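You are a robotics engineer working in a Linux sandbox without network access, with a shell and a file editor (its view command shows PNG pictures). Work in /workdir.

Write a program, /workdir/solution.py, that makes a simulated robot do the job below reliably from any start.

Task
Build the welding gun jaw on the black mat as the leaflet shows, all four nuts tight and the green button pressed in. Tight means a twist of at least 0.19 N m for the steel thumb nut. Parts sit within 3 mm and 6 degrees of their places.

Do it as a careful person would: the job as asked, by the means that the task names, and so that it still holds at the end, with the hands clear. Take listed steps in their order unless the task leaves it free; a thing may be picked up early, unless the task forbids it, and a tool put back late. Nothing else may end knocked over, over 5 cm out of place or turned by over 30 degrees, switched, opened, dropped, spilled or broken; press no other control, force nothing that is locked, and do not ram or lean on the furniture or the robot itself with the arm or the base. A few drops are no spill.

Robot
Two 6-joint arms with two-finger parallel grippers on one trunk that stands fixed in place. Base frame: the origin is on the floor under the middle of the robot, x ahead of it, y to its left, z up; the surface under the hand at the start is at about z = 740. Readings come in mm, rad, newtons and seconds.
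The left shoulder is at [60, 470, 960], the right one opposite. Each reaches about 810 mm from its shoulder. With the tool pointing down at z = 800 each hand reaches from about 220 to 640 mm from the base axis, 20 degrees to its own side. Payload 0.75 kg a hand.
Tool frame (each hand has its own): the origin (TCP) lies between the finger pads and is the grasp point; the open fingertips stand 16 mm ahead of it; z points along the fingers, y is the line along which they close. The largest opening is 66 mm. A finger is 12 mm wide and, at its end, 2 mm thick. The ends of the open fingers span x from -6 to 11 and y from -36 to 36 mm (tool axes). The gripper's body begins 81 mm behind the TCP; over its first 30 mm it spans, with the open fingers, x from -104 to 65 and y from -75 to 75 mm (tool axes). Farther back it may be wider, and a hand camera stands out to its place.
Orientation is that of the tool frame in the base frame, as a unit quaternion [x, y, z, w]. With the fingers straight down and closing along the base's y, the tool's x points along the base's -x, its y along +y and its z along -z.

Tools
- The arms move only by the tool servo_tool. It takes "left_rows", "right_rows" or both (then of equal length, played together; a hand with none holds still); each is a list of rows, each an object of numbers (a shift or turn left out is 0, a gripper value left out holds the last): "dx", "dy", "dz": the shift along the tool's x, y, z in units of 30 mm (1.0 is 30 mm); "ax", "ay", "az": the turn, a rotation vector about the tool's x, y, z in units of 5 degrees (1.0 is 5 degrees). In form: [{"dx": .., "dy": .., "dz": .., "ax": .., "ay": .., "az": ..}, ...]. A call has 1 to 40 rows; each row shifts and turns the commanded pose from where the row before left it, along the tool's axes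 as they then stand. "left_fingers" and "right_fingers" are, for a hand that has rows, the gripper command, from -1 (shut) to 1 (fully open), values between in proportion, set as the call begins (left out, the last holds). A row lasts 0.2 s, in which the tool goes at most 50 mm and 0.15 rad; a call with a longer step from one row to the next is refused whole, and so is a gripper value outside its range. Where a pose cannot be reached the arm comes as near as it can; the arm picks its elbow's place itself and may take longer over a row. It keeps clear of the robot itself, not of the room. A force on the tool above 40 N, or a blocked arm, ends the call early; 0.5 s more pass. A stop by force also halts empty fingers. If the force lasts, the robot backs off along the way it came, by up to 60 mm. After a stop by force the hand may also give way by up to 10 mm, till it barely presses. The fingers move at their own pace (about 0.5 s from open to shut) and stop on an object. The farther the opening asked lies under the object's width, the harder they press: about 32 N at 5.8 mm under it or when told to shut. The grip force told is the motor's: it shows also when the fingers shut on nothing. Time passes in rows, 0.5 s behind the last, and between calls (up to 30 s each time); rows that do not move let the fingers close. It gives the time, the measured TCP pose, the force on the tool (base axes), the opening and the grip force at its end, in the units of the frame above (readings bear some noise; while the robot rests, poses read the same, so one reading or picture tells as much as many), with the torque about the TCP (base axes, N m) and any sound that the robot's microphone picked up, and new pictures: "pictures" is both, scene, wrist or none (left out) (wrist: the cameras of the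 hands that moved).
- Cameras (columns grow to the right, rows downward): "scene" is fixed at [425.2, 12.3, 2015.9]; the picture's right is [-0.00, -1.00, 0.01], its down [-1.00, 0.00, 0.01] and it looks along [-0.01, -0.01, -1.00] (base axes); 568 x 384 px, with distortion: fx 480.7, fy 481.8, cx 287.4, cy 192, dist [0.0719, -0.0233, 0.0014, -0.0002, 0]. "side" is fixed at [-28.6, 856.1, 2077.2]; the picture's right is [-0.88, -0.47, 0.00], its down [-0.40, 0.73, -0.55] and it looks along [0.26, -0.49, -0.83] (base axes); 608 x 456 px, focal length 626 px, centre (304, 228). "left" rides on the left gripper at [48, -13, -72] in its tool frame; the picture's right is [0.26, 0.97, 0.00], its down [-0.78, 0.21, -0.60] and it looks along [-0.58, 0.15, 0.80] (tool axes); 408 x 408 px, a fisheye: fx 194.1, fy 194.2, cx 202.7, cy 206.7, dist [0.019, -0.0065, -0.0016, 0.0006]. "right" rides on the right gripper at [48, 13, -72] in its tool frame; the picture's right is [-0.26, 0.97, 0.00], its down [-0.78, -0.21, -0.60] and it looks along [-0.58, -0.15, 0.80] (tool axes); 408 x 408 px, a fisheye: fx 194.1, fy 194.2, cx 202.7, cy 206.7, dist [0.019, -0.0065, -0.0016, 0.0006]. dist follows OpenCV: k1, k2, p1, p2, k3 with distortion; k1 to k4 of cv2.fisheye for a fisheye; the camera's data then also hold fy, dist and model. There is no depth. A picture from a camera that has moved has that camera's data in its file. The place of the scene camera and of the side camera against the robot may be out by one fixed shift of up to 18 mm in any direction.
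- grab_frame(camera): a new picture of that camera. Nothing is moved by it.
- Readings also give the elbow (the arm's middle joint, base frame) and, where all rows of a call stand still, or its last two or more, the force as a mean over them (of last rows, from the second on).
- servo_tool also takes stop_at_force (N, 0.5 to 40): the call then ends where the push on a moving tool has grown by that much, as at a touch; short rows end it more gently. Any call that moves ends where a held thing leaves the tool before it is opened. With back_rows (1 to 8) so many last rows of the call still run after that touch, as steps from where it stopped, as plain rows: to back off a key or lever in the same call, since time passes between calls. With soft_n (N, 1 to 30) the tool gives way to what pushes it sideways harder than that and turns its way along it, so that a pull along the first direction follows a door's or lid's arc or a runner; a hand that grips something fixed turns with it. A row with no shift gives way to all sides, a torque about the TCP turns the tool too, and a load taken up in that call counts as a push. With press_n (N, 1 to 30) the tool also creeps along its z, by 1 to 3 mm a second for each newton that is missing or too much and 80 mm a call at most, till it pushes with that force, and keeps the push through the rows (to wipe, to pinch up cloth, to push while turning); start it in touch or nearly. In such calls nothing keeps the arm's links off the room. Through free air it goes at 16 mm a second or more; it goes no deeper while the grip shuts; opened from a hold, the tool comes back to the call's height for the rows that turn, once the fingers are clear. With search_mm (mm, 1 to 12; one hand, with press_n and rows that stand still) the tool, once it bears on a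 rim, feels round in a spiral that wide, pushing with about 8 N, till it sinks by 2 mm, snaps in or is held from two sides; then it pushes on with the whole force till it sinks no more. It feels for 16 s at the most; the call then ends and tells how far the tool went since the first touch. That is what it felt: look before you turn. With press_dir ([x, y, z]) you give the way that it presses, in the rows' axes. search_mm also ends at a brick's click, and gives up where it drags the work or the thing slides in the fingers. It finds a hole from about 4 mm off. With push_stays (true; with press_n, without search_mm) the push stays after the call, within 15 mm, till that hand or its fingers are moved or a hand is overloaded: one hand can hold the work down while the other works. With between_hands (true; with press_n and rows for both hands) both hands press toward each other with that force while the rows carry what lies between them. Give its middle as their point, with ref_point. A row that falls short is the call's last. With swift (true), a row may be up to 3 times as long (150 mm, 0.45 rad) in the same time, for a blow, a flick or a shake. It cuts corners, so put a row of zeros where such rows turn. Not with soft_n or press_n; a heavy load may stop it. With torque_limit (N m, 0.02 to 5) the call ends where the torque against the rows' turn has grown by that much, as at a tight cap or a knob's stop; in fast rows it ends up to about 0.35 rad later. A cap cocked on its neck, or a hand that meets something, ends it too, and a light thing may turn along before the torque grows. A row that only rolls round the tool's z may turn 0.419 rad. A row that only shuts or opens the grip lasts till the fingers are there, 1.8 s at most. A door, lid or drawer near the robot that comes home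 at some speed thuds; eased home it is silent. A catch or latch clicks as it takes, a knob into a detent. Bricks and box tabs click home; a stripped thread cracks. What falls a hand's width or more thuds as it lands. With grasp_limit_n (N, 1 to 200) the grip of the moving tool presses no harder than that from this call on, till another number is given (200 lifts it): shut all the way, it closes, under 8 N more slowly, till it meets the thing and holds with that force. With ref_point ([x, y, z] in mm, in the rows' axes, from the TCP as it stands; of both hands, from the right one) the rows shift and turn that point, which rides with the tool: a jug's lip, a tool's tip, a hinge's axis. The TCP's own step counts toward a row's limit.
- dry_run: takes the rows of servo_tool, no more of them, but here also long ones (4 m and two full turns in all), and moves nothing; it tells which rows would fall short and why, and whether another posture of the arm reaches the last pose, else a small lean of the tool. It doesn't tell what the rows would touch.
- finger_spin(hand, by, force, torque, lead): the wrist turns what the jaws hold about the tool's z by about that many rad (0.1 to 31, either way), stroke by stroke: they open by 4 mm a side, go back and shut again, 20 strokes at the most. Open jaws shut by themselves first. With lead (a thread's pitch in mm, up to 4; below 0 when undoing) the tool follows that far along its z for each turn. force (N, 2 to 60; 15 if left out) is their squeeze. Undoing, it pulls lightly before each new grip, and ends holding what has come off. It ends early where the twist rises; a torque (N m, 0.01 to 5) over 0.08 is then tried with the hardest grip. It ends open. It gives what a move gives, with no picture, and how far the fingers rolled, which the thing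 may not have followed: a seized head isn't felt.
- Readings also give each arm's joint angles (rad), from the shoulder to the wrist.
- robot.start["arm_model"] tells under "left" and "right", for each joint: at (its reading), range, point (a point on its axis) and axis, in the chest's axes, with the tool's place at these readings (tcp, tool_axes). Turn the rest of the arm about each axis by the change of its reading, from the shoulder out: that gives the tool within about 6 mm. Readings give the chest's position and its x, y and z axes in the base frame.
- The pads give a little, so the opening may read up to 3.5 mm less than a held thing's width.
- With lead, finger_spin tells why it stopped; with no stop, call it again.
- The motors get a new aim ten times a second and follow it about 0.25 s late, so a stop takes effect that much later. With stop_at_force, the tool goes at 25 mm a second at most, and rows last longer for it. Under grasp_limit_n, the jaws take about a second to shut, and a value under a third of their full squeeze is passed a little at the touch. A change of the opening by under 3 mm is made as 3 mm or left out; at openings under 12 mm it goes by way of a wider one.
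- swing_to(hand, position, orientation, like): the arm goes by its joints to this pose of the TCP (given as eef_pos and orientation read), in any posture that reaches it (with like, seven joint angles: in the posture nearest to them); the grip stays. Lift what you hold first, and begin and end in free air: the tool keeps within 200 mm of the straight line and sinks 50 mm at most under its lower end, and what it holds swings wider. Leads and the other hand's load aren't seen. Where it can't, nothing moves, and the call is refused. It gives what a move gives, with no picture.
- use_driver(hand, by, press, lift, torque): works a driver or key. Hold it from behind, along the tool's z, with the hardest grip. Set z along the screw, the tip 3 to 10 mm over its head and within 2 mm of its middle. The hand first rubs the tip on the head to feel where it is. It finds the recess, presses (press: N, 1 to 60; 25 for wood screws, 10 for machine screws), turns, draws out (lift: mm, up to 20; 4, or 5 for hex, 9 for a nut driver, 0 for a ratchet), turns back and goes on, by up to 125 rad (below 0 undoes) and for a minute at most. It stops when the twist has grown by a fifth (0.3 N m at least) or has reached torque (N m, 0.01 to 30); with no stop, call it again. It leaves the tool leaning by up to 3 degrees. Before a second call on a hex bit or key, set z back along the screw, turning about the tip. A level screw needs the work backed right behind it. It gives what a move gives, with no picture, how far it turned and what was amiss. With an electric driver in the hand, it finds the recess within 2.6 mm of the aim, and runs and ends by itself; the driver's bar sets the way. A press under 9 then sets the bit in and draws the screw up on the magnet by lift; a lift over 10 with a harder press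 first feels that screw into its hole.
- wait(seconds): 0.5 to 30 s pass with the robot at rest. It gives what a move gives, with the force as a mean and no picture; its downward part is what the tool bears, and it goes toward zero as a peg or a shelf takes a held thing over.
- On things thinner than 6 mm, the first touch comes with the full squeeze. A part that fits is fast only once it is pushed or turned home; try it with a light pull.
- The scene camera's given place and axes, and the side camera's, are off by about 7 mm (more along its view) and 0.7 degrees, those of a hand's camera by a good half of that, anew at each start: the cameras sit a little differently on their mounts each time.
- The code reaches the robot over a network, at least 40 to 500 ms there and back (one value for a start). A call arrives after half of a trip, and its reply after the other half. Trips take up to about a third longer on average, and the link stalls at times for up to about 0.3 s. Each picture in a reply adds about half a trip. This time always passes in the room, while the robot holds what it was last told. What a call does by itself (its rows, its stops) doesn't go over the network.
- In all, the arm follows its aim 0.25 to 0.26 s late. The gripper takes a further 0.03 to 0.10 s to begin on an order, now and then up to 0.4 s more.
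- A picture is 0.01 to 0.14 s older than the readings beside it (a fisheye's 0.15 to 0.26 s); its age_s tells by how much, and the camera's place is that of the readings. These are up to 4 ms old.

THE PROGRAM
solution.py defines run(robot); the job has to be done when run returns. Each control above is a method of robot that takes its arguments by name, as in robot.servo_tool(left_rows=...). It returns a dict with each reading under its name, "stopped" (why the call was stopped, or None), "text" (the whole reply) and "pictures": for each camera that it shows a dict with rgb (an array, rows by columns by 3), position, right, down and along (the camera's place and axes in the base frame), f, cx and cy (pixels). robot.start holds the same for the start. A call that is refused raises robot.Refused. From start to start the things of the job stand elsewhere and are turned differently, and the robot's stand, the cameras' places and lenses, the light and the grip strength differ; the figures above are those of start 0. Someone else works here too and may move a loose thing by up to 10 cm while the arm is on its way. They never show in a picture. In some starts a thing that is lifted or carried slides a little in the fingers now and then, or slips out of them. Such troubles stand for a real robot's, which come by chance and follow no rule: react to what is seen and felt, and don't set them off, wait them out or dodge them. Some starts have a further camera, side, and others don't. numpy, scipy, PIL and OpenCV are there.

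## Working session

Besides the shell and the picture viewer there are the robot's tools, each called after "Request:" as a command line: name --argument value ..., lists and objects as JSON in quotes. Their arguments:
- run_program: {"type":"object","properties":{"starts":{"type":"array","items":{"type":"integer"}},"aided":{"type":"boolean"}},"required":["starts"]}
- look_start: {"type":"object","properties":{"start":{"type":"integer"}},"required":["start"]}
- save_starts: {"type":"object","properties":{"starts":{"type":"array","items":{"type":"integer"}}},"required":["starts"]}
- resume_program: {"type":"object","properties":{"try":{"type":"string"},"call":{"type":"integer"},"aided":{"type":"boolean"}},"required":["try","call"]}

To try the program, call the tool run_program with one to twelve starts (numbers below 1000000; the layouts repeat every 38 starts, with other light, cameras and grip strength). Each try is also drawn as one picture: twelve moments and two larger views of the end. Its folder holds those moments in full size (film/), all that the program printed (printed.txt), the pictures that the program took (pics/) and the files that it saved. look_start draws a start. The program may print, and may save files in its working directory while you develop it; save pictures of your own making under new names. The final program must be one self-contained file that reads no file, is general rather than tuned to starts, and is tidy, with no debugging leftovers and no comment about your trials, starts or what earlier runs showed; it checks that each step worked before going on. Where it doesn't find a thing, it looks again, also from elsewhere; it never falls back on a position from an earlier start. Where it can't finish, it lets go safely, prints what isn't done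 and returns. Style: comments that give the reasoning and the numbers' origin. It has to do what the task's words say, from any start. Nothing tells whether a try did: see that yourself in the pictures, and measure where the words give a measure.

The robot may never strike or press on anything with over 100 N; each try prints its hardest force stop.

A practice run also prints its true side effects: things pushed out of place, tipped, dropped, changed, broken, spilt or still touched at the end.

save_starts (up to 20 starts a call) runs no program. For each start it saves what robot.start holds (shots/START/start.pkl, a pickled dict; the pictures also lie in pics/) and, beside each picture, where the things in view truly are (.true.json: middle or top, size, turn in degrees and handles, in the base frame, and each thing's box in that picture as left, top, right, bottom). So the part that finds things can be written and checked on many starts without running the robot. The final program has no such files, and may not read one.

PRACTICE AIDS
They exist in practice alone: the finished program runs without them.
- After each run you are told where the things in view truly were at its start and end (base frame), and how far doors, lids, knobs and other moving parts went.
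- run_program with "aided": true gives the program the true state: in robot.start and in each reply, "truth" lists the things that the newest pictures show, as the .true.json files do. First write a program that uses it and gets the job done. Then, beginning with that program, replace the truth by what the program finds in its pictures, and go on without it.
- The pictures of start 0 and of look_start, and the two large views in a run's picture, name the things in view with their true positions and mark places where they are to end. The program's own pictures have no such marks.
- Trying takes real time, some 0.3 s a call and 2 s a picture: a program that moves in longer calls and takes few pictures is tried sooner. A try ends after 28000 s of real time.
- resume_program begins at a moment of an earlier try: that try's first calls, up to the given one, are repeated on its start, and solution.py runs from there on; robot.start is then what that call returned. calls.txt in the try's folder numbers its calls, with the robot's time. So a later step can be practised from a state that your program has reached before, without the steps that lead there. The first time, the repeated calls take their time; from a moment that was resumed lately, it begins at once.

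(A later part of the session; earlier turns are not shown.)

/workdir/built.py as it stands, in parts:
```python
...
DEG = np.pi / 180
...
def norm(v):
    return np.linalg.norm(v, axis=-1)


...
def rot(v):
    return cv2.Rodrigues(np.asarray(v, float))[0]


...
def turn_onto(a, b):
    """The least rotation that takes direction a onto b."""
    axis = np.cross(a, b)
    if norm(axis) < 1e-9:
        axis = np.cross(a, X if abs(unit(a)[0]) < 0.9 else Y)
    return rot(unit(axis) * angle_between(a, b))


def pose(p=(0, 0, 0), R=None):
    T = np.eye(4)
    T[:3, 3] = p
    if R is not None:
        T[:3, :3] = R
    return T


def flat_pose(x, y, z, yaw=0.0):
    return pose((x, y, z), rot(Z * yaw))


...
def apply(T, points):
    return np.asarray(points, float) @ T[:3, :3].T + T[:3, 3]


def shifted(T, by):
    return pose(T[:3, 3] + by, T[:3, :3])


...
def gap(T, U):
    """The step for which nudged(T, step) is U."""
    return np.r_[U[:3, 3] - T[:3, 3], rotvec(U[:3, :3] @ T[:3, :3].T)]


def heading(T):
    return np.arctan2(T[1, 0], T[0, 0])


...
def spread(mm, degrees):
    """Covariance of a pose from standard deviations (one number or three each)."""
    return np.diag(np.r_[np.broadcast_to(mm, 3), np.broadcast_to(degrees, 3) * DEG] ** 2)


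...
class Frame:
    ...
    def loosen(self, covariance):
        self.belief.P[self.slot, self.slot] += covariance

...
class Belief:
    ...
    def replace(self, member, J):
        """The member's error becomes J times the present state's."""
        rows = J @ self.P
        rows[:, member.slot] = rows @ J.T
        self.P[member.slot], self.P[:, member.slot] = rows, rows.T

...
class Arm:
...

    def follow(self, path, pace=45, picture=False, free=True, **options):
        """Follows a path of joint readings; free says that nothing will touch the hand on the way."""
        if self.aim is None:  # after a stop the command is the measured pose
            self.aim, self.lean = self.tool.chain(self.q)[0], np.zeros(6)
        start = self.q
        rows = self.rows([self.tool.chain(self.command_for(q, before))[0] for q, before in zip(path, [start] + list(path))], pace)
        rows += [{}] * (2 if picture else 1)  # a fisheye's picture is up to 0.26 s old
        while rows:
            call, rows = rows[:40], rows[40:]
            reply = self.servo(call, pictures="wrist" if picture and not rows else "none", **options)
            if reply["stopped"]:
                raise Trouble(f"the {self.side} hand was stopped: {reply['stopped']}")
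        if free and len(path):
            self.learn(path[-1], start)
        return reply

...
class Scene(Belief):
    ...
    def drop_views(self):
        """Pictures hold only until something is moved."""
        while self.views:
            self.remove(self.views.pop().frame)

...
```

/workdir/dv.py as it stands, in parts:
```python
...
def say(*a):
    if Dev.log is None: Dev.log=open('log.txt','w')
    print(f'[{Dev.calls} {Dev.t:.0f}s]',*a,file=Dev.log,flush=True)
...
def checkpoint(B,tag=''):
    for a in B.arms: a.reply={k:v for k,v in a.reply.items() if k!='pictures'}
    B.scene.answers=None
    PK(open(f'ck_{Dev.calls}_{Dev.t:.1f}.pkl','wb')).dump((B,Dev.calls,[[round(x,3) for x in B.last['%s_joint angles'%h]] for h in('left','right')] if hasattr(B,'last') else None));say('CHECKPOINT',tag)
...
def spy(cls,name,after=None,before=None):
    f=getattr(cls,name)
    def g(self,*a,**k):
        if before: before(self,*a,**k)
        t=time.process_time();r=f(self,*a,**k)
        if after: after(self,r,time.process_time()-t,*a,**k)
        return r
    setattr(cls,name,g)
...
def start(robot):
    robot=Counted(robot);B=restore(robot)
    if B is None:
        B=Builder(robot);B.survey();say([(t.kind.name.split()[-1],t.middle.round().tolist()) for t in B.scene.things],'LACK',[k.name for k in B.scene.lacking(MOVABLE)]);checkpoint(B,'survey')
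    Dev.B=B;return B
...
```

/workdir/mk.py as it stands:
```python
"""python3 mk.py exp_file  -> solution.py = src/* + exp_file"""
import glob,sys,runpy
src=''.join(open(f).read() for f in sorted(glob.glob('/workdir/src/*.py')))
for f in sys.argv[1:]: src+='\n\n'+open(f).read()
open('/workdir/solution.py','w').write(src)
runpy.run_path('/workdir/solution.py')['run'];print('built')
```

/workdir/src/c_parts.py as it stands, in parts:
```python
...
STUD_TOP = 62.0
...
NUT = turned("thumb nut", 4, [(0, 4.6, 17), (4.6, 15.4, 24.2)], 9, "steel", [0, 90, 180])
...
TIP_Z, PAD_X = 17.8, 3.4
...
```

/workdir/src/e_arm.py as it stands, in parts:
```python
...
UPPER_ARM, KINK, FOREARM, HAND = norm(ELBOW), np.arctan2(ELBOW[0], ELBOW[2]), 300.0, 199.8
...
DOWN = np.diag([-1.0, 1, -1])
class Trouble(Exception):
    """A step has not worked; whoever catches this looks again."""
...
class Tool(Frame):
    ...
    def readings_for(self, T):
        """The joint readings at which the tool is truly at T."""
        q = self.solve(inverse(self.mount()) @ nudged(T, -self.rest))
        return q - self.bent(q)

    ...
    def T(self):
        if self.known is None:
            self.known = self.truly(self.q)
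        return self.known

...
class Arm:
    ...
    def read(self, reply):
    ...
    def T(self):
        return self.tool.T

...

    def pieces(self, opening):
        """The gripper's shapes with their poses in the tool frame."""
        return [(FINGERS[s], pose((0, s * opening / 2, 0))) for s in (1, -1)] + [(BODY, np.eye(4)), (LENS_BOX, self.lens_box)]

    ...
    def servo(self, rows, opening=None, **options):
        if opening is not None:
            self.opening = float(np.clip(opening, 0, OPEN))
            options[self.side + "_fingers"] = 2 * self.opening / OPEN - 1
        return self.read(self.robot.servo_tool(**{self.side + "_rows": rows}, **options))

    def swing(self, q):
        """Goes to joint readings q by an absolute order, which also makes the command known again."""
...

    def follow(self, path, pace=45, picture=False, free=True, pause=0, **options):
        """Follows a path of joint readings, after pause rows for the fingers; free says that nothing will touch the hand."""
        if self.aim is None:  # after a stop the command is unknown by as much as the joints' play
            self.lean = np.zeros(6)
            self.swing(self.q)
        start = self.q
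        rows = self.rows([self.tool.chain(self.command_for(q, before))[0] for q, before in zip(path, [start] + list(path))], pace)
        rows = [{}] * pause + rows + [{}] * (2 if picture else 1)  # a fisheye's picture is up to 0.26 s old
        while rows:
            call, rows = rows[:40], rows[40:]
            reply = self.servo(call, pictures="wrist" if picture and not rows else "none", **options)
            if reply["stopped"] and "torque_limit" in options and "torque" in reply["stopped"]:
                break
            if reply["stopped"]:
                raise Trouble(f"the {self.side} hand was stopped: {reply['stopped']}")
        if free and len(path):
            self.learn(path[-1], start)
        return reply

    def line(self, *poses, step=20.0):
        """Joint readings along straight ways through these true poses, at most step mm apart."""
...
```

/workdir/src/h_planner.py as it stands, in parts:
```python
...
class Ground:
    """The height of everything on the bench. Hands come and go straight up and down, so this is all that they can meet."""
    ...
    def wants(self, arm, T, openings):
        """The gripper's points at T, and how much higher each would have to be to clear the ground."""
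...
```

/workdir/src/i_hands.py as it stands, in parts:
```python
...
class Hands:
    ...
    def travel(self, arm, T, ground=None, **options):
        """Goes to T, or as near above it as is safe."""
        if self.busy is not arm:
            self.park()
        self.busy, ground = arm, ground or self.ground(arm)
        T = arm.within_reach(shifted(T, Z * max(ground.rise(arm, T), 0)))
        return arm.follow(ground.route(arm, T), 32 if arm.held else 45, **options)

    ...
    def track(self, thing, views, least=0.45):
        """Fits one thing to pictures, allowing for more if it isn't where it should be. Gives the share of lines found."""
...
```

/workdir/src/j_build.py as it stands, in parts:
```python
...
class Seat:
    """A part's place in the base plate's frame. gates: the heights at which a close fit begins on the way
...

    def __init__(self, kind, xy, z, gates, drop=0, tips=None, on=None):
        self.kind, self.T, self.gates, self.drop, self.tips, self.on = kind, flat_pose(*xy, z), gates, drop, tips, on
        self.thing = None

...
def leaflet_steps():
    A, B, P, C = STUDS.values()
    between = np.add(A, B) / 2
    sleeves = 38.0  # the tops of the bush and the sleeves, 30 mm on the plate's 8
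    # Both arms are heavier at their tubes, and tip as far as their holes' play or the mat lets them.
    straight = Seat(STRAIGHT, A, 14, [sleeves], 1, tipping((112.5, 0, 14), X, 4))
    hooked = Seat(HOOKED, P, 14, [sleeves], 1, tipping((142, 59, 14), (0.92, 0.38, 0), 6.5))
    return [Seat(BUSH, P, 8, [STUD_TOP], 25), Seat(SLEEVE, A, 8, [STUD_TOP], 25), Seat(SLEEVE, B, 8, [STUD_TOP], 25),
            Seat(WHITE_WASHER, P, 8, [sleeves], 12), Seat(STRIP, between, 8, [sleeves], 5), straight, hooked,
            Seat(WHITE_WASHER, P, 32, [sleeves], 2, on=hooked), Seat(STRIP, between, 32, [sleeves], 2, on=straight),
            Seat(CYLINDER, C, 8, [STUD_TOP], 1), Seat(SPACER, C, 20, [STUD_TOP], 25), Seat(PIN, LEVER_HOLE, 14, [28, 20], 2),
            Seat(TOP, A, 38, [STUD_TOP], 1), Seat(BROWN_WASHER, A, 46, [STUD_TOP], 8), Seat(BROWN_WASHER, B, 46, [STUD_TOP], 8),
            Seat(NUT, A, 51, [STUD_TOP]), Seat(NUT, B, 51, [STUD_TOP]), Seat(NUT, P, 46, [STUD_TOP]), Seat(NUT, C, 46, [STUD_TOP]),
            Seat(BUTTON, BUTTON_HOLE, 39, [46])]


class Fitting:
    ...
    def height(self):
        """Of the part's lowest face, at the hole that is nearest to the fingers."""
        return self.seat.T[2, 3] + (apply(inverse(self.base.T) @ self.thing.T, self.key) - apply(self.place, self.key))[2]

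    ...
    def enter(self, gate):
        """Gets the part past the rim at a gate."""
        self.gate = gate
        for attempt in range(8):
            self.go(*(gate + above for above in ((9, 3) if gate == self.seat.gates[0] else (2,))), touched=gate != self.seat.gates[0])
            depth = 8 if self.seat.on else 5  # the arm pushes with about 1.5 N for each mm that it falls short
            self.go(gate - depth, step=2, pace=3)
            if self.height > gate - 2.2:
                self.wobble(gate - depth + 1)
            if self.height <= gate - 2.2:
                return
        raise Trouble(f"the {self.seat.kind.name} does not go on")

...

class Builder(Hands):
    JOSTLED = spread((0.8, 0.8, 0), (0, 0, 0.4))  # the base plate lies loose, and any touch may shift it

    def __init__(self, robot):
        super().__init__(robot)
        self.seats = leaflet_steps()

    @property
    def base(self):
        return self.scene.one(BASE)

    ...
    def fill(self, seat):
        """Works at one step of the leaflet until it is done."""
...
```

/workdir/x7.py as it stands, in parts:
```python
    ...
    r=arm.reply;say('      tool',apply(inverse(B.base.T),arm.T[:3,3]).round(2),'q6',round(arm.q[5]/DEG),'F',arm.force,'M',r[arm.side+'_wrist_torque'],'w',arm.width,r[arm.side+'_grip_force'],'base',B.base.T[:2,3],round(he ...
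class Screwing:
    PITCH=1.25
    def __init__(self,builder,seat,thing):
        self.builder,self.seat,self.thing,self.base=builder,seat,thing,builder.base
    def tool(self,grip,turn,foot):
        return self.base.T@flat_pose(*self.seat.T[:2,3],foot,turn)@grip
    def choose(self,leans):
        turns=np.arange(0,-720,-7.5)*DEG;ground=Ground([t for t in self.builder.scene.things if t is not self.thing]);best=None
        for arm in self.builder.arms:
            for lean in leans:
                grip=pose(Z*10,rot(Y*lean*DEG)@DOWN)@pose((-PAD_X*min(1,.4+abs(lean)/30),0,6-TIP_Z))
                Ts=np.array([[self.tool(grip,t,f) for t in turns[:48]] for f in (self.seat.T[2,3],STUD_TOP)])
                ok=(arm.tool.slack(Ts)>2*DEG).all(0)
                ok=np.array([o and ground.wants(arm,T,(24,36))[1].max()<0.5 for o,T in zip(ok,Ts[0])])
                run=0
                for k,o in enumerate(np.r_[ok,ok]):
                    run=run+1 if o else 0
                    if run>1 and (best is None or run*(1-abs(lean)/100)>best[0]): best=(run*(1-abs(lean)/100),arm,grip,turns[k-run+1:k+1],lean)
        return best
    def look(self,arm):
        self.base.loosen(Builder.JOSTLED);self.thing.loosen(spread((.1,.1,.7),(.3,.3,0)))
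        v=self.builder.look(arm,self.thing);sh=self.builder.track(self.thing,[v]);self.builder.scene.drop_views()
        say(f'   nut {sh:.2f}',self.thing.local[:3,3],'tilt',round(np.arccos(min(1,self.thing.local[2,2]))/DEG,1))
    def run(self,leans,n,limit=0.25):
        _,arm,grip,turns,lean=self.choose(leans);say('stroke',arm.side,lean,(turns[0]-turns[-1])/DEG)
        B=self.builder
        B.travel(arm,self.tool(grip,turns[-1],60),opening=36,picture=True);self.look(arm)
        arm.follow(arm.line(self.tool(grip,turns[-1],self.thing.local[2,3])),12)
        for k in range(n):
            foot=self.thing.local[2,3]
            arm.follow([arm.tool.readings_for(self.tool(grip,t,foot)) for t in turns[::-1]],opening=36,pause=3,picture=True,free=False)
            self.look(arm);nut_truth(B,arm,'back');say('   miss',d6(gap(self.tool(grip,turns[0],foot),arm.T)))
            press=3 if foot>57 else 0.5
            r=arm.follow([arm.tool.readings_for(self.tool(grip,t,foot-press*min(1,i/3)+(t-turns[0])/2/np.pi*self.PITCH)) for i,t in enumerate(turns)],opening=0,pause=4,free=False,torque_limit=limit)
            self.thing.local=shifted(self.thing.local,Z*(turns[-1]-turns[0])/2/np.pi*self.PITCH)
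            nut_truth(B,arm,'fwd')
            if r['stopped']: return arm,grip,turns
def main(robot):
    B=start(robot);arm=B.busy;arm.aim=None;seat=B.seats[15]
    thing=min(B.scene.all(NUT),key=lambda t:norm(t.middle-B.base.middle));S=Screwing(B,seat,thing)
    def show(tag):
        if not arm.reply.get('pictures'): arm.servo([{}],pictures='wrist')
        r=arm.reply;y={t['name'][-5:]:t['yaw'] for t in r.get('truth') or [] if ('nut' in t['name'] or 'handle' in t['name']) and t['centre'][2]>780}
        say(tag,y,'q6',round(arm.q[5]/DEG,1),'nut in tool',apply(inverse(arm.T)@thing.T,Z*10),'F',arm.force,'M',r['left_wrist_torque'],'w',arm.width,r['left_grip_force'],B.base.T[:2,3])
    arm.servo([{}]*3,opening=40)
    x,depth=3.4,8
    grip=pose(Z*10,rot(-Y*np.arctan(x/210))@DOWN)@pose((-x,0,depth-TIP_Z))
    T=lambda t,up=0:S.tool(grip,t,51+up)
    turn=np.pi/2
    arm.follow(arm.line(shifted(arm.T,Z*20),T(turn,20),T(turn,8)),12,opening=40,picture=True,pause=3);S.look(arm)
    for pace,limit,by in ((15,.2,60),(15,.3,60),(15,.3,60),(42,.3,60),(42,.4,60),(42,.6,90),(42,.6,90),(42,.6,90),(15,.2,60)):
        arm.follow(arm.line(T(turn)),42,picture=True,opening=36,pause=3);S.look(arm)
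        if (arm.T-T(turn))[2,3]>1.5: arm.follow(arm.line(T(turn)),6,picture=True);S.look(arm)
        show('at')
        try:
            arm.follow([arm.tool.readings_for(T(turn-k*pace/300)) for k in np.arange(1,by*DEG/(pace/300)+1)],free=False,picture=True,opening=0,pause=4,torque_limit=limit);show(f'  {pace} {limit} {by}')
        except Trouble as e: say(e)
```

```bash
cd /workdir && cut -c1-200 runs/029_start1/log.txt | grep -v '    o[0-9]\|^right\|^chest\|   nut ' | sed 's/the commanded pose.*//' | head -50; tail -32 runs/029_start1/calls.txt | head -12
```

```text
[346 0s] restored /workdir/runs/025_start1/ck_346_1133.4.pkl 0.0030000000000000027
[351 1143s] at {'plate': -90.0, 'b nut': -91.0} q6 -49.1 nut in tool [ 2.03 -0.28  7.34] F [-0.84  0.63  1.5 ] M [0.03, 0.09, 0.04] w 36.0 0.0 [403.07  73.25]
[352 1151s]   15 0.2 60 {'plate': -90.0, 'b nut': -96.0} q6 10.3 nut in tool [ 7.26 -0.79  9.89] F [ 0.4  -1.09 -8.56] M [-0.21, -0.21, 0.27] w 23.6 24.7 [403.07  73.25]
[354 1156s] at {'plate': -90.0, 'b nut': -96.0} q6 -48.9 nut in tool [2.37 2.41 8.31] F [ 0.   -0.37  0.47] M [-0.03, -0.07, 0.0] w 35.6 0.1 [403.23  73.74]
[355 1165s]   15 0.3 60 {'plate': -90.0, 'b nut': -97.0} q6 10.9 nut in tool [ 3.53 -0.8   9.83] F [ 0.48 -0.39 -6.21] M [-0.03, 0.03, 0.17] w 23.8 25.1 [403.23  73.74]
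[357 1170s] at {'plate': -90.0, 'b nut': -97.0} q6 -49.0 nut in tool [3.71 2.   8.12] F [-3.78  4.32  0.49] M [-0.12, -0.06, -0.01] w 35.8 0.1 [403.39  73.46]
[358 1178s]   15 0.3 60 {'plate': -90.0, 'b nut': -98.0} q6 10.6 nut in tool [ 3.51 -0.52  9.78] F [ 0.7   1.21 -6.85] M [-0.16, -0.06, 0.2] w 23.6 25.3 [403.39  73.46]
[360 1184s] at {'plate': -90.0, 'b nut': -98.0} q6 -49.2 nut in tool [2.54 1.39 7.57] F [-4.23  4.36  0.26] M [-0.1, -0.09, 0.0] w 35.6 0.0 [403.57  72.77]
[361 1189s]   42 0.3 60 {'plate': -90.0, 'b nut': -98.0} q6 14.8 nut in tool [ 2.34 -0.11  9.01] F [-1.14  1.1  -6.04] M [-0.1, -0.03, 0.18] w 23.9 24.9 [403.57  72.77]
[363 1194s] at {'plate': -90.0, 'b nut': -98.0} q6 -48.7 nut in tool [2.6  2.03 7.03] F [-3.82  4.53  0.65] M [-0.1, -0.07, -0.02] w 35.9 0.0 [403.78  72.12]
[364 1199s]   42 0.4 60 {'plate': -90.0, 'b nut': -99.0} q6 14.8 nut in tool [ 3.78 -0.37  8.33] F [ 1.06 -1.4  -6.99] M [0.0, -0.01, 0.17] w 23.8 25.5 [403.78  72.12]
[367 1206s] at {'plate': -90.0, 'b nut': -99.0} q6 -48.9 nut in tool [3.26 0.87 8.99] F [ 0.89 -0.69  1.52] M [0.03, 0.04, 0.0] w 35.8 0.1 [403.9   71.67]
[368 1212s]   42 0.6 90 {'plate': -90.0, 'b nut': -99.0} q6 47.2 nut in tool [ 2.01 -0.35  6.79] F [ 1.64 -0.45  3.29] M [0.01, -0.11, 0.19] w 23.9 25.2 [403.9   71.67]
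[370 1218s] at {'plate': -90.0, 'b nut': -99.0} q6 -48.8 nut in tool [2.49 2.76 8.52] F [-4.65  5.24  0.42] M [-0.12, -0.09, -0.02] w 35.9 0.1 [403.78  71.66]
[371 1224s]   42 0.6 90 {'plate': -90.0, 'b nut': -99.0} q6 46.9 nut in tool [ 1.7  -0.61  8.44] F [ 1.44 -0.56 -5.65] M [-0.06, -0.04, 0.22] w 23.9 25.0 [403.78  71.66]
[373 1231s] at {'plate': -90.0, 'b nut': -99.0} q6 -48.7 nut in tool [3.04 2.41 9.27] F [-3.57  4.22  0.6 ] M [-0.12, -0.06, -0.01] w 35.9 0.1 [403.93  71.08]
[374 1237s]   42 0.6 90 {'plate': -90.0, 'b nut': -100.0} q6 46.9 nut in tool [ 3.63 -0.42  7.66] F [ 0.91 -0.19  2.29] M [-0.03, -0.07, 0.17] w 23.9 24.7 [403.93  71.08]
[376 1243s] at {'plate': -90.0, 'b nut': -100.0} q6 -48.9 nut in tool [4.27 0.83 8.11] F [-3.94  4.43  0.29] M [-0.15, -0.06, -0.02] w 35.9 0.0 [403.91  70.5 ]
[377 1252s]   15 0.2 60 {'plate': -90.0, 'b nut': -100.0} q6 10.2 nut in tool [ 4.37 -0.39  9.73] F [ 0.34  0.12 -5.52] M [-0.08, -0.11, 0.26] w 23.5 24.9 [403.91  70.5 ]
346 1133.4 s servo_tool
347 1135.0 s servo_tool
348 1135.8 s swing_to
349 1139.9 s servo_tool
350 1141.9 s servo_tool
351 1142.9 s servo_tool
352 1151.2 s servo_tool
353 1155.3 s servo_tool
354 1156.3 s servo_tool
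355 1165.0 s servo_tool
356 1169.1 s servo_tool
357 1170.1 s servo_tool
```

```bash
cd /workdir && python3 - <<'E'
s=open('x7.py').read()
s=s[:s.index('    for pace,limit,by')]
s+='''    for kw in (dict(by=1,torque=.2),dict(by=1,torque=.3),dict(by=1,torque=.3,force=40),dict(by=2,torque=.5,force=60),dict(by=2,torque=.5,force=60,lead=1.25)):
        arm.follow(arm.line(T(turn)),42,picture=True,opening=36,pause=3);S.look(arm)
        show('at')
        r=arm.read(arm.robot.finger_spin(hand=arm.side,**kw));arm.aim=None;show(str(kw))
        arm.servo([{}]*3,opening=50);arm.follow(arm.line(shifted(arm.T,20*Z),T(turn,20)),42,picture=True);S.look(arm)
'''
open('x8.py','w').write(s)
E
python3 mk.py dv.py x8.py
```

```text
built
```

Request:
resume_program --try "025_start1" --call 346 --aided true

```text
start 1: the program ran to its end; ended at 1264 s after 38 calls; force stops 0; side effects: none; picture: runs/030_start1/film.png
truly, at the start (base frame, mm): brown insulating strip middle [294.0, -340.0, 755.0], turned -86.0 degrees; white insulating sleeve middle [248.0, 92.0, 755.0], turned -121.0 degrees; white thrust washer middle [530.0, 337.0, 769.0], turned -90.0 degrees; brown insulating washer middle [530.0, 187.0, 768.0], turned -90.0 degrees; brown insulating strip middle [352.0, -336.0, 755.0], turned -86.0 degrees; white insulating sleeve middle [362.0, 170.0, 773.0], turned 4.0 degrees; white thrust washer middle [530.0, 262.0, 769.0], turned -90.0 degrees; brown insulating washer middle [475.0, 187.0, 768.0], turned -90.0 degrees; straight copper arm middle [293.0, -88.0, 749.0], turned -85.0 degrees; brass pivot bush middle [602.0, 365.0, 755.0], turned 129.0 degrees; hooked copper arm middle [280.0, 257.0, 749.0], turned -90.0 degrees; small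 air cylinder middle [416.0, -351.0, 754.0], turned -103.0 degrees; steel link pin middle [584.0, -32.0, 751.0], turned 41.0 degrees; black spacer middle [222.0, 237.0, 749.0], turned 93.0 degrees; blue handle plate middle [604.0, -393.0, 760.0], turned -52.0 degrees; green trigger button middle [614.0, 205.0, 749.0], turned 109.0 degrees
truly, at the end (base frame, mm): brown insulating washer middle [405.0, -25.0, 792.0], turned -135.0 degrees; brown insulating strip middle [405.0, 24.0, 754.0], turned 90.0 degrees; brown insulating washer middle [404.0, 70.0, 791.0], turned -119.0 degrees; straight copper arm middle [410.0, -59.0, 766.0], turned -92.0 degrees; hooked copper arm middle [477.0, -88.0, 766.0], turned -90.0 degrees; small air cylinder middle [505.0, 14.0, 765.0], turned -90.0 degrees; blue handle plate middle [456.0, 9.0, 801.0], turned -90.0 degrees; green trigger button middle [614.0, 205.0, 749.0], turned 109.0 degrees; steel thumb nut middle [405.0, 70.0, 802.0], turned -98.0 degrees; steel thumb nut middle [549.0, 405.0, 748.0], turned 35.0 degrees; steel thumb nut middle [316.0, 351.0, 748.0], turned 67.0 degrees; steel thumb nut middle [407.0, 455.0, 748.0], turned -79.0 degrees; blue stud plate middle [456.0, 9.0, 775.0], turned -90.0 degrees; grey parts board middle [455.0, 262.0, 754.0], turned -90.0 degrees; leaflet middle [746.0, -17.0, 873.0], turned -91.0 degrees; grey strip rest middle [322.0, -338.0, 746.0], turned -86.0 degrees
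```

```bash
cd /workdir && cut -c1-260 runs/030_start1/log.txt | grep -v '    o[0-9]\|^right\|^chest\|   nut ' | head -50
```

```text
[346 0s] restored /workdir/runs/025_start1/ck_346_1133.4.pkl 0.0030000000000000027
[351 1143s] at {'plate': -90.0, 'b nut': -91.0} q6 -49.2 nut in tool [ 1.53 -0.79  7.06] F [-1.02  0.7   1.9 ] M [0.06, 0.12, 0.02] w 36.0 0.2 [402.96  73.54]
[352 1151s]    REPLY finger_spin None fingers rolled: 0.995 | strokes: 1
[353 1152s] {'by': 1, 'torque': 0.2} {'plate': -90.0, 'b nut': -93.0} q6 8.5 nut in tool [ 0.91 -1.75  5.15] F [-0.5   0.44  0.94] M [-0.09, -0.02, 0.0] w 38.2 0.0 [402.96  73.54]
[358 1162s] at {'plate': -90.0, 'b nut': -93.0} q6 -49.2 nut in tool [4.86 0.58 7.75] F [-0.5   0.73  1.29] M [-0.02, -0.03, -0.03] w 36.1 0.2 [403.04  73.61]
[359 1169s]    REPLY finger_spin None fingers rolled: 0.995 | strokes: 1
[360 1170s] {'by': 1, 'torque': 0.3} {'plate': -90.0, 'b nut': -93.0} q6 7.8 nut in tool [ 0.17 -3.07  4.84] F [ 2.04 -2.43  0.41] M [0.0, 0.01, 0.03] w 38.2 0.2 [403.04  73.61]
[365 1179s] at {'plate': -90.0, 'b nut': -93.0} q6 -49.3 nut in tool [ 3.86 -0.38  8.38] F [ 1.21 -0.89  1.68] M [0.09, 0.11, 0.0] w 36.1 0.1 [403.14  73.64]
[366 1193s]    REPLY finger_spin None fingers rolled: 0.995 | strokes: 2
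[367 1194s] {'by': 1, 'torque': 0.3, 'force': 40} {'plate': -90.0, 'b nut': -96.0} q6 7.4 nut in tool [ 2.78 -1.75 12.78] F [ 1.65 -2.1   0.52] M [0.04, 0.07, 0.01] w 37.6 0.0 [403.14  73.64]
[372 1203s] at {'plate': -90.0, 'b nut': -96.0} q6 -48.7 nut in tool [ 2.7  -0.75  7.01] F [ 0.94 -1.1   1.87] M [0.06, 0.09, 0.0] w 35.6 0.1 [403.28  73.71]
[373 1223s]    REPLY finger_spin the grip shut on nothing fingers rolled: 1.309 | strokes: 2 | stopped: the grip shut on nothing
[374 1224s] {'by': 2, 'torque': 0.5, 'force': 60} {'plate': -91.0, 'b nut': -98.0} q6 61.3 nut in tool [-13.26  -2.91  12.68] F [0.78 0.27 1.97] M [0.21, 0.16, -0.06] w 16.0 24.9 [403.28  73.71]
[379 1235s] at {'plate': -91.0, 'b nut': -98.0} q6 -48.1 nut in tool [3.39 0.29 9.46] F [ 0.58 -1.16  1.68] M [0.07, 0.06, -0.04] w 36.0 0.0 [405.15  73.32]
[380 1254s]    REPLY finger_spin the grip shut on nothing fingers rolled: 1.309 | strokes: 2 | stopped: the grip shut on nothing
[381 1255s] {'by': 2, 'torque': 0.5, 'force': 60, 'lead': 1.25} {'plate': -90.0, 'b nut': -98.0} q6 85.4 nut in tool [-20.53   7.31   2.42] F [-1.28  2.35  0.66] M [-0.01, 0.03, 0.02] w 0.0 19.6 [405.15  73.32]
```

```bash
cd /workdir && python3 - <<'E'
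s=open('x7.py').read()
s=s[:s.index('    turn=np.pi/2')]
s+='''    turn=np.pi
    arm.follow(arm.line(shifted(arm.T,Z*20),T(turn,20),T(turn,8)),12,opening=40,picture=True,pause=3);S.look(arm)
    arm.follow(arm.line(T(turn,1)),42,picture=True,opening=36,pause=3);S.look(arm)
    arm.follow([arm.tool.readings_for(T(turn-k*.14,1)) for k in range(1,22)],free=False,picture=True,opening=0,pause=4);show('170')
    arm.follow([arm.tool.readings_for(T(turn-k*.14)) for k in range(21,-1,-1)],picture=True,opening=36,pause=4);S.look(arm)
    arm.servo([{}]*4,opening=0);show('shut')
    for k in range(1,42):
        arm.follow([arm.tool.readings_for(T(turn-k*3*DEG))],free=False,picture=k%3==0)
        y=[t['yaw'] for t in arm.reply.get('truth') or [] if 'nut' in t['name'] and t['centre'][2]>780] if k%3==0 else ''
        ms=[arm.reply['left_wrist_torque'][2]]+[arm.servo([{}])['left_wrist_torque'][2] for _ in range(2)]
        say(k*3,y,ms,round(np.mean(ms),2),arm.width,arm.force)
'''
open('x8.py','w').write(s)
E
python3 mk.py dv.py x8.py
```

```text
built
```

Request:
resume_program --try "025_start1" --call 341 --aided true

```text
start 1: the program ran to its end; ended at 1246 s after 131 calls; force stops 0; side effects: gun nut0 is still touched; picture: runs/031_start1/film.png
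truly, at the start (base frame, mm): brown insulating strip middle [294.0, -340.0, 755.0], turned -86.0 degrees; white insulating sleeve middle [248.0, 92.0, 755.0], turned -121.0 degrees; white thrust washer middle [530.0, 337.0, 769.0], turned -90.0 degrees; brown insulating washer middle [530.0, 187.0, 768.0], turned -90.0 degrees; brown insulating strip middle [352.0, -336.0, 755.0], turned -86.0 degrees; white insulating sleeve middle [362.0, 170.0, 773.0], turned 4.0 degrees; white thrust washer middle [530.0, 262.0, 769.0], turned -90.0 degrees; brown insulating washer middle [475.0, 187.0, 768.0], turned -90.0 degrees; straight copper arm middle [293.0, -88.0, 749.0], turned -85.0 degrees; brass pivot bush middle [602.0, 365.0, 755.0], turned 129.0 degrees; hooked copper arm middle [280.0, 257.0, 749.0], turned -90.0 degrees; small air cylinder middle [416.0, -351.0, 754.0], turned -103.0 degrees; steel link pin middle [584.0, -32.0, 751.0], turned 41.0 degrees; black spacer middle [222.0, 237.0, 749.0], turned 93.0 degrees; blue handle plate middle [604.0, -393.0, 760.0], turned -52.0 degrees; green trigger button middle [614.0, 205.0, 749.0], turned 109.0 degrees
truly, at the end (base frame, mm): brown insulating washer middle [404.0, -25.0, 792.0], turned -134.0 degrees; brown insulating strip middle [404.0, 24.0, 754.0], turned 91.0 degrees; brown insulating washer middle [403.0, 69.0, 791.0], turned -121.0 degrees; straight copper arm middle [411.0, -57.0, 766.0], turned -91.0 degrees; hooked copper arm middle [477.0, -88.0, 766.0], turned -89.0 degrees; small air cylinder middle [505.0, 14.0, 765.0], turned -89.0 degrees; blue handle plate middle [455.0, 8.0, 801.0], turned -89.0 degrees; green trigger button middle [614.0, 205.0, 749.0], turned 109.0 degrees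; steel thumb nut middle [404.0, 70.0, 802.0], turned -84.0 degrees; steel thumb nut middle [549.0, 405.0, 748.0], turned 35.0 degrees; steel thumb nut middle [316.0, 351.0, 748.0], turned 67.0 degrees; steel thumb nut middle [407.0, 455.0, 748.0], turned -79.0 degrees; blue stud plate middle [455.0, 9.0, 775.0], turned -89.0 degrees; grey parts board middle [455.0, 262.0, 754.0], turned -90.0 degrees; leaflet middle [746.0, -17.0, 873.0], turned -91.0 degrees; grey strip rest middle [322.0, -338.0, 746.0], turned -86.0 degrees
```

```bash
cd /workdir && cut -c1-160 runs/031_start1/log.txt | grep -v '    o[0-9]\|^right\|^chest\|   nut ' | sed 's/^\[[0-9]* [0-9]*s\] //' | head -50
```

```text
restored /workdir/runs/025_start1/ck_346_1133.4.pkl 1.8130000000000002
170 {'plate': -89.0, 'b nut': 0.0} q6 28.9 nut in tool [ 2.43 -0.36  6.73] F [-5.82  5.68  6.64] M [0.04, -0.02, 0.09] w 23.5 24.5 [401.36  72.9 ]
shut {'plate': -89.0, 'b nut': 1.0} q6 -139.7 nut in tool [ 3.93 -0.77  8.87] F [-0.33  0.09 -0.93] M [0.04, 0.05, 0.01] w 23.9 25.0 [401.23  73.01]
3  [0.02, 0.05, 0.06] 0.04 23.9 [ 1.54 -2.37 -0.08]
6  [0.04, 0.03, 0.09] 0.05 23.9 [ 1.45 -2.66  0.3 ]
9 [-8.0] [0.02, 0.02, 0.02] 0.02 23.9 [ 0.64 -1.82 -1.27]
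12  [-0.01, 0.03, -0.04] -0.01 23.9 [-4.34  3.2   7.02]
15  [0.07, 0.04, 0.02] 0.04 23.9 [-6.    6.82  5.17]
18 [-16.0] [0.03, 0.05, 0.05] 0.04 23.9 [-4.16  4.77  7.82]
21  [0.04, 0.04, 0.04] 0.04 23.9 [-2.    1.7  -0.26]
24  [0.01, 0.02, 0.02] 0.02 23.9 [-0.13 -0.41 -0.17]
27 [-25.0] [0.04, 0.05, 0.02] 0.04 23.9 [-1.63  1.9   0.26]
30  [0.02, 0.04, 0.01] 0.02 23.9 [-3.95  4.55  2.75]
33  [0.02, 0.03, 0.05] 0.03 23.9 [-1.97  1.97  0.03]
36 [-34.0] [0.0, -0.01, 0.03] 0.01 23.9 [-0.09 -0.42  5.2 ]
39  [0.04, 0.03, 0.02] 0.03 23.9 [-4.93  3.42  6.75]
42  [0.06, 0.05, 0.06] 0.06 23.9 [-5.12  5.1   0.08]
45 [-43.0] [0.05, 0.05, 0.07] 0.06 23.9 [-1.31  1.24 -0.87]
48  [0.08, 0.06, 0.06] 0.07 23.9 [ 0.42 -1.01 -0.1 ]
51  [0.05, 0.05, 0.04] 0.05 23.9 [ 0.79 -1.08  0.09]
54 [-52.0] [0.13, 0.07, 0.08] 0.09 23.9 [-1.58  2.37 -0.84]
57  [0.1, 0.08, 0.08] 0.09 23.9 [ 1.23 -1.01  0.23]
60  [0.11, 0.03, 0.08] 0.07 23.9 [ 1.39 -1.23 -0.23]
63 [-61.0] [0.06, 0.09, 0.1] 0.08 23.9 [ 0.68 -0.51 -1.58]
66  [0.12, 0.08, 0.04] 0.08 23.9 [-2.23  3.34  0.97]
69  [0.13, 0.09, 0.08] 0.1 23.9 [ 2.12 -2.33 -0.16]
72 [-68.0] [0.11, 0.07, 0.11] 0.1 23.9 [ 4.45 -4.69  0.09]
75  [0.1, 0.06, 0.07] 0.08 23.8 [-0.31  0.28  2.62]
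78  [0.07, 0.08, 0.03] 0.06 23.8 [-1.8   2.11  6.67]
81 [-69.0] [0.05, 0.02, 0.05] 0.04 23.5 [-1.57  2.59  6.89]
84  [0.07, 0.07, 0.06] 0.07 23.4 [ 1.74 -1.75  6.05]
87  [0.14, 0.09, 0.12] 0.12 23.4 [-1.55  2.23  6.93]
90 [-72.0] [0.13, 0.08, 0.09] 0.1 23.4 [-2.    2.39  5.53]
93  [0.22, 0.18, 0.12] 0.17 23.4 [-1.97  2.04  0.79]
96  [0.17, 0.16, 0.1] 0.14 23.5 [ 0.48 -0.05  0.19]
99 [-79.0] [0.25, 0.17, 0.16] 0.19 23.5 [ 1.18 -0.65 -1.58]
102  [0.29, 0.2, 0.15] 0.21 23.5 [-4.19  5.66  1.01]
105  [0.28, 0.23, 0.18] 0.23 23.6 [-3.72  5.05 -0.11]
108 [-83.0] [0.21, 0.21, 0.14] 0.19 23.8 [-1.68  2.57 -0.14]
111  [0.22, 0.18, 0.2] 0.2 23.9 [ 0.31  1.65 -0.56]
114  [0.21, 0.18, 0.14] 0.18 23.9 [ 2.61 -2.42 -1.74]
117 [-84.0] [0.17, 0.13, 0.11] 0.14 23.9 [-1.75  2.82 -0.88]
120  [0.1, 0.12, 0.13] 0.12 23.9 [ 3.33 -2.63 -0.03]
123  [0.07, 0.03, 0.02] 0.04 23.8 [0.14 1.03 4.95]
```

```bash
cd /workdir
python3 - <<'E'
p='src/e_arm.py';s=open(p).read()
s=s.replace('''    def follow(self, path, pace=45, picture=False, free=True, pause=0, **options):
        """Follows a path of joint readings, after pause rows for the fingers; free says that nothing will touch the hand."""''','''    def follow(self, path, pace=45, picture=False, free=True, **options):
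        """Follows a path of joint readings; free says that nothing will touch the hand on the way."""''')
s=s.replace('''        rows = [{}] * pause + rows + [{}] * (2 if picture else 1)  # a fisheye's picture is up to 0.26 s old''','''        rows += [{}] * (2 if picture else 1)  # a fisheye's picture is up to 0.26 s old''')
s=s.replace('''    def pieces(self, opening):''','''    def by_wrist(self, T, point):
        """The small motion (up or down, and a turn about point) after which T needs only the wrist's joints to move.

        They have far less friction than the shoulder and the elbow.
        """
        present, wanted = (U[:3, 3] - HAND * U[:3, 2] - point for U in (self.T, T))
        rise = (present[2] - np.sqrt(wanted @ wanted - present[:2] @ present[:2])) * Z
        return pose(point + rise, turn_onto(wanted, present - rise)) @ pose(-point)

    def pieces(self, opening):''')
open(p,'w').write(s)

p='src/j_build.py';s=open(p).read()
i=s.index('class Builder(Hands):')
s=s[:i]+'''class Screwing:
    """Runs a nut down its stud and tightens it, stroke by stroke.

    Where the arm cannot stand upright over the stud, the leaning hand swings round it on a cone.
    """
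    PITCH, HEAD, OPENING = 1.25, 10.0, 36.0  # an M8 thread; the middle of the nut's head; 6 mm clear on each side
    STEP = 7.5 * DEG
    TIGHT = 0.19

    def __init__(self, builder, seat):
        self.builder, self.seat, self.nut, self.base = builder, seat, seat.thing, builder.base
        self.arm, self.grip, self.turns = self.longest_stroke()

    @property
    def foot(self):
        return self.nut.local[2, 3]

    def tool(self, turn, foot, grip=None):
        return self.base.T @ flat_pose(*self.seat.T[:2, 3], foot, turn) @ (self.grip if grip is None else grip)

    def longest_stroke(self):
        """The arm, the grip and the run of clockwise turns that have both reach and room all the way down."""
        ground = Ground([thing for thing in self.builder.scene.things if thing is not self.nut])
        turns, best = -self.STEP * np.arange(96), (0,)
        # The first lean puts the wrist right over the stud. The tips stay 3 mm above the washer.
        for lean in (-PAD_X / (HAND + 11), *np.radians(np.r_[10:46:5, -10:-46:-5])):
            grip = pose(self.HEAD * Z, rot(Y * lean) @ DOWN) @ pose((-PAD_X, 0, 7 - TIP_Z))
            poses = np.array([[self.tool(turn, foot, grip) for turn in turns[:48]] for foot in (self.seat.home, STUD_TOP + 10)])
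            for arm in self.builder.arms:
                slack, run = arm.tool.slack(poses).min(0), 0
                able = [s > 2 * DEG and ground.wants(arm, T, (24, self.OPENING))[1].max() < 1 for s, T in zip(slack, poses[0])]
                for k, ok in enumerate(able + able):
                    run = min(run + 1, 44) * ok
                    worth = (run - 1) * (1 - abs(lean)) * (1 + 0.02 * (arm is self.builder.busy))
                    if worth > best[0]:
                        best = (worth, arm, grip, turns[k + 1 - run:k + 1])
        if not best[0] or len(best[3]) < 5:
            raise Trouble("no hand can turn the nut")
        return best[1:]

    def look(self):
        self.base.loosen(Builder.JOSTLED)
        self.nut.loosen(spread((0.05, 0.05, 0.7), (0.2, 0.2, 0)))
        seen = self.builder.track(self.nut, [self.builder.look(self.arm, self.nut)])
        self.builder.scene.drop_views()
        return seen

    def readings(self, turns, sink=0.0):
        """The joints' way through these turns, from where the shoulder and the elbow now are."""
        move = self.arm.by_wrist(self.tool(turns[0], self.foot), apply(self.base.T, (*self.seat.T[:2, 3], self.foot + self.HEAD)))
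        return [self.arm.tool.readings_for(move @ self.tool(turn, self.foot - sink * (turns[0] - turn) / (2 * np.pi))) for turn in turns]

    def take_up(self, back):
        """Opens, goes back through some turns, and makes sure of the height."""
        arm = self.arm
        arm.follow([arm.q] * 3 + [arm.tool.readings_for(self.tool(turn, self.foot)) for turn in back], opening=self.OPENING, picture=True)
        if not self.look() and not self.look():
            raise Trouble("the nut has come off its stud")
        for _ in range(3):
            miss = gap(self.tool(back[-1], self.foot), arm.T)[:3]
            if -2 - min(self.foot - self.seat.home, 1) < miss[2] < 2 and norm(miss[:2]) < 4:
                break
            arm.follow(arm.line(self.tool(back[-1], self.foot)), 8)

    def stroke(self, turns, limit):
        """Shuts and turns until the twist has grown by limit. Gives the turns made, and whether it did."""
        path = self.readings(turns, self.PITCH)
        stopped = self.arm.follow(path[:1] * 3 + path, free=False, opening=0, torque_limit=limit)["stopped"]
        made = turns[:1 + np.argmin([norm(q - self.arm.q) for q in path])]
        return made, bool(stopped)

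    def run_down(self):
        self.builder.travel(self.arm, self.tool(self.turns[0], self.foot), opening=self.OPENING, picture=True)
        self.look()
        made = self.turns[:1]
        for _ in range(int(14 * 2 * np.pi / (self.turns[0] - self.turns[-1]))):
            self.take_up(made[::-1])
            made, stopped = self.stroke(self.turns, 0.1)
            if stopped and self.foot < self.seat.home + 3:
                return made
            self.nut.local = shifted(self.nut.local, Z * (made[-1] - made[0]) / (2 * np.pi) * self.PITCH)
        raise Trouble("the nut does not run down")

    def twist(self):
        return self.arm.reply[self.arm.side + "_wrist_torque"][2]

    def tighten(self, made):
        turns = self.turns[max(len(self.turns) // 2 - 5, 0):][:11]
        for _ in range(4):
            self.take_up(np.linspace(made[-1], turns[0], int(abs(made[-1] - turns[0]) / self.STEP) + 2))
            made, stopped = self.stroke(turns, 0.3)
        self.arm.follow([self.arm.q] * 3 + self.arm.line(shifted(self.arm.T, 25 * Z)), 15, opening=self.OPENING)


'''+s[i:]
s=s.replace('''    def __init__(self, kind, xy, z, gates, drop=0, tips=None, on=None):
        self.kind, self.T, self.gates, self.drop, self.tips, self.on = kind, flat_pose(*xy, z), gates, drop, tips, on
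''','''    def __init__(self, kind, xy, z, gates, drop=0, tips=None, on=None, home=None):
        self.kind, self.T, self.gates, self.drop, self.tips, self.on, self.home = kind, flat_pose(*xy, z), gates, drop, tips, on, home
''')
s=s.replace('''            Seat(NUT, A, 51, [STUD_TOP]), Seat(NUT, B, 51, [STUD_TOP]), Seat(NUT, P, 46, [STUD_TOP]), Seat(NUT, C, 46, [STUD_TOP]),
''','''            *(Seat(NUT, stud, STUD_TOP - 3, [STUD_TOP + 1], 1, home=z) for stud, z in ((A, 51), (B, 51), (P, 46), (C, 46))),
''')
s=s.replace("depth = 8 if self.seat.on else 5 ","depth = 8 if self.seat.on else 6 ")
open(p,'w').write(s)
E
cat >> dv.py <<'E'
def nut_truth(B,arm):
    return [(t['centre'],t['yaw'],t['tilt']) for t in arm.reply.get('truth') or [] if 'nut' in t['name'] and t['centre'][2]>780]
spy(Screwing,'longest_stroke',lambda s,r,dt:say('  stroke',r[0].side,'lean',round(np.arcsin(r[1][0,2])/DEG),'arc',(r[2][0]-r[2][-1])/DEG,f'cpu{dt:.1f}'))
spy(Screwing,'take_up',lambda s,r,dt,b:say(f'   foot {s.foot:.1f} miss',gap(s.tool(b[-1],s.foot),s.arm.T)[:3].round(1),'base',s.base.T[:2,3].round(1),round(heading(s.base.T)/DEG,1)))
spy(Screwing,'stroke',lambda s,r,dt,t,l:say(f'   made {(r[0][0]-r[0][-1])/DEG:.0f} {r[1]} M{s.twist()} F{s.arm.force} w{s.arm.width}'))
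spy(Screwing,'look',lambda s,r,dt:nut_truth(s.builder,s.arm) and say('    TRUE',min(nut_truth(s.builder,s.arm),key=lambda t:norm(t[0]-s.nut.middle))))
E
cat > x6.py <<'E'
def main(robot):
    B=start(robot)
    for seat in B.seats[15:19]:
        if seat.thing: continue
        say('SEAT',seat.kind.name)
        B.fill(seat);checkpoint(B,'on')
        S=Screwing(B,seat);S.tighten(S.run_down());checkpoint(B,'tight')
E
python3 mk.py dv.py x6.py
```

```text
built
```

Request:
resume_program --try "022_start1" --call 300 --aided true

```text
start 1: the program ran to its end; ended at 1491 s after 136 calls; force stops 0; side effects: gun nut1 is still touched; picture: runs/032_start1/film.png
truly, at the start (base frame, mm): brown insulating strip middle [294.0, -340.0, 755.0], turned -86.0 degrees; white insulating sleeve middle [248.0, 92.0, 755.0], turned -121.0 degrees; white thrust washer middle [530.0, 337.0, 769.0], turned -90.0 degrees; brown insulating washer middle [530.0, 187.0, 768.0], turned -90.0 degrees; brown insulating strip middle [352.0, -336.0, 755.0], turned -86.0 degrees; white insulating sleeve middle [362.0, 170.0, 773.0], turned 4.0 degrees; white thrust washer middle [530.0, 262.0, 769.0], turned -90.0 degrees; brown insulating washer middle [475.0, 187.0, 768.0], turned -90.0 degrees; straight copper arm middle [293.0, -88.0, 749.0], turned -85.0 degrees; brass pivot bush middle [602.0, 365.0, 755.0], turned 129.0 degrees; hooked copper arm middle [280.0, 257.0, 749.0], turned -90.0 degrees; small air cylinder middle [416.0, -351.0, 754.0], turned -103.0 degrees; steel link pin middle [584.0, -32.0, 751.0], turned 41.0 degrees; black spacer middle [222.0, 237.0, 749.0], turned 93.0 degrees; blue handle plate middle [604.0, -393.0, 760.0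], turned -52.0 degrees; green trigger button middle [614.0, 205.0, 749.0], turned 109.0 degrees
truly, at the end (base frame, mm): brown insulating washer middle [403.0, -30.0, 791.0], turned -134.0 degrees; brown insulating strip middle [402.0, 20.0, 754.0], turned 91.0 degrees; brown insulating washer middle [400.0, 67.0, 791.0], turned -118.0 degrees; straight copper arm middle [409.0, -62.0, 766.0], turned -90.0 degrees; hooked copper arm middle [478.0, -90.0, 766.0], turned -87.0 degrees; small air cylinder middle [503.0, 13.0, 765.0], turned -88.0 degrees; steel link pin middle [504.0, -50.0, 769.0], turned 13.0 degrees; blue handle plate middle [454.0, 5.0, 801.0], turned -88.0 degrees; green trigger button middle [614.0, 205.0, 749.0], turned 109.0 degrees; steel thumb nut middle [401.0, 66.0, 802.0], turned -90.0 degrees; steel thumb nut middle [441.0, -59.0, 801.0], turned 123.0 degrees; steel thumb nut middle [403.0, -29.0, 802.0], turned 167.0 degrees; steel thumb nut middle [407.0, 455.0, 748.0], turned -79.0 degrees; blue stud plate middle [453.0, 6.0, 775.0], turned -88.0 degrees; leaflet middle [746.0, -17.0, 873.0], turned -91.0 degrees; grey strip rest middle [322.0, -338.0, 746.0], turned -86.0 degrees
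elf,*a,**k)
                            ~^^^^^^^^^^^^^
  File "solution.py", line 2296, in take_up
    raise Trouble("the nut has come off its stud")
<run_path>.Trouble: the nut has come off its stud
```

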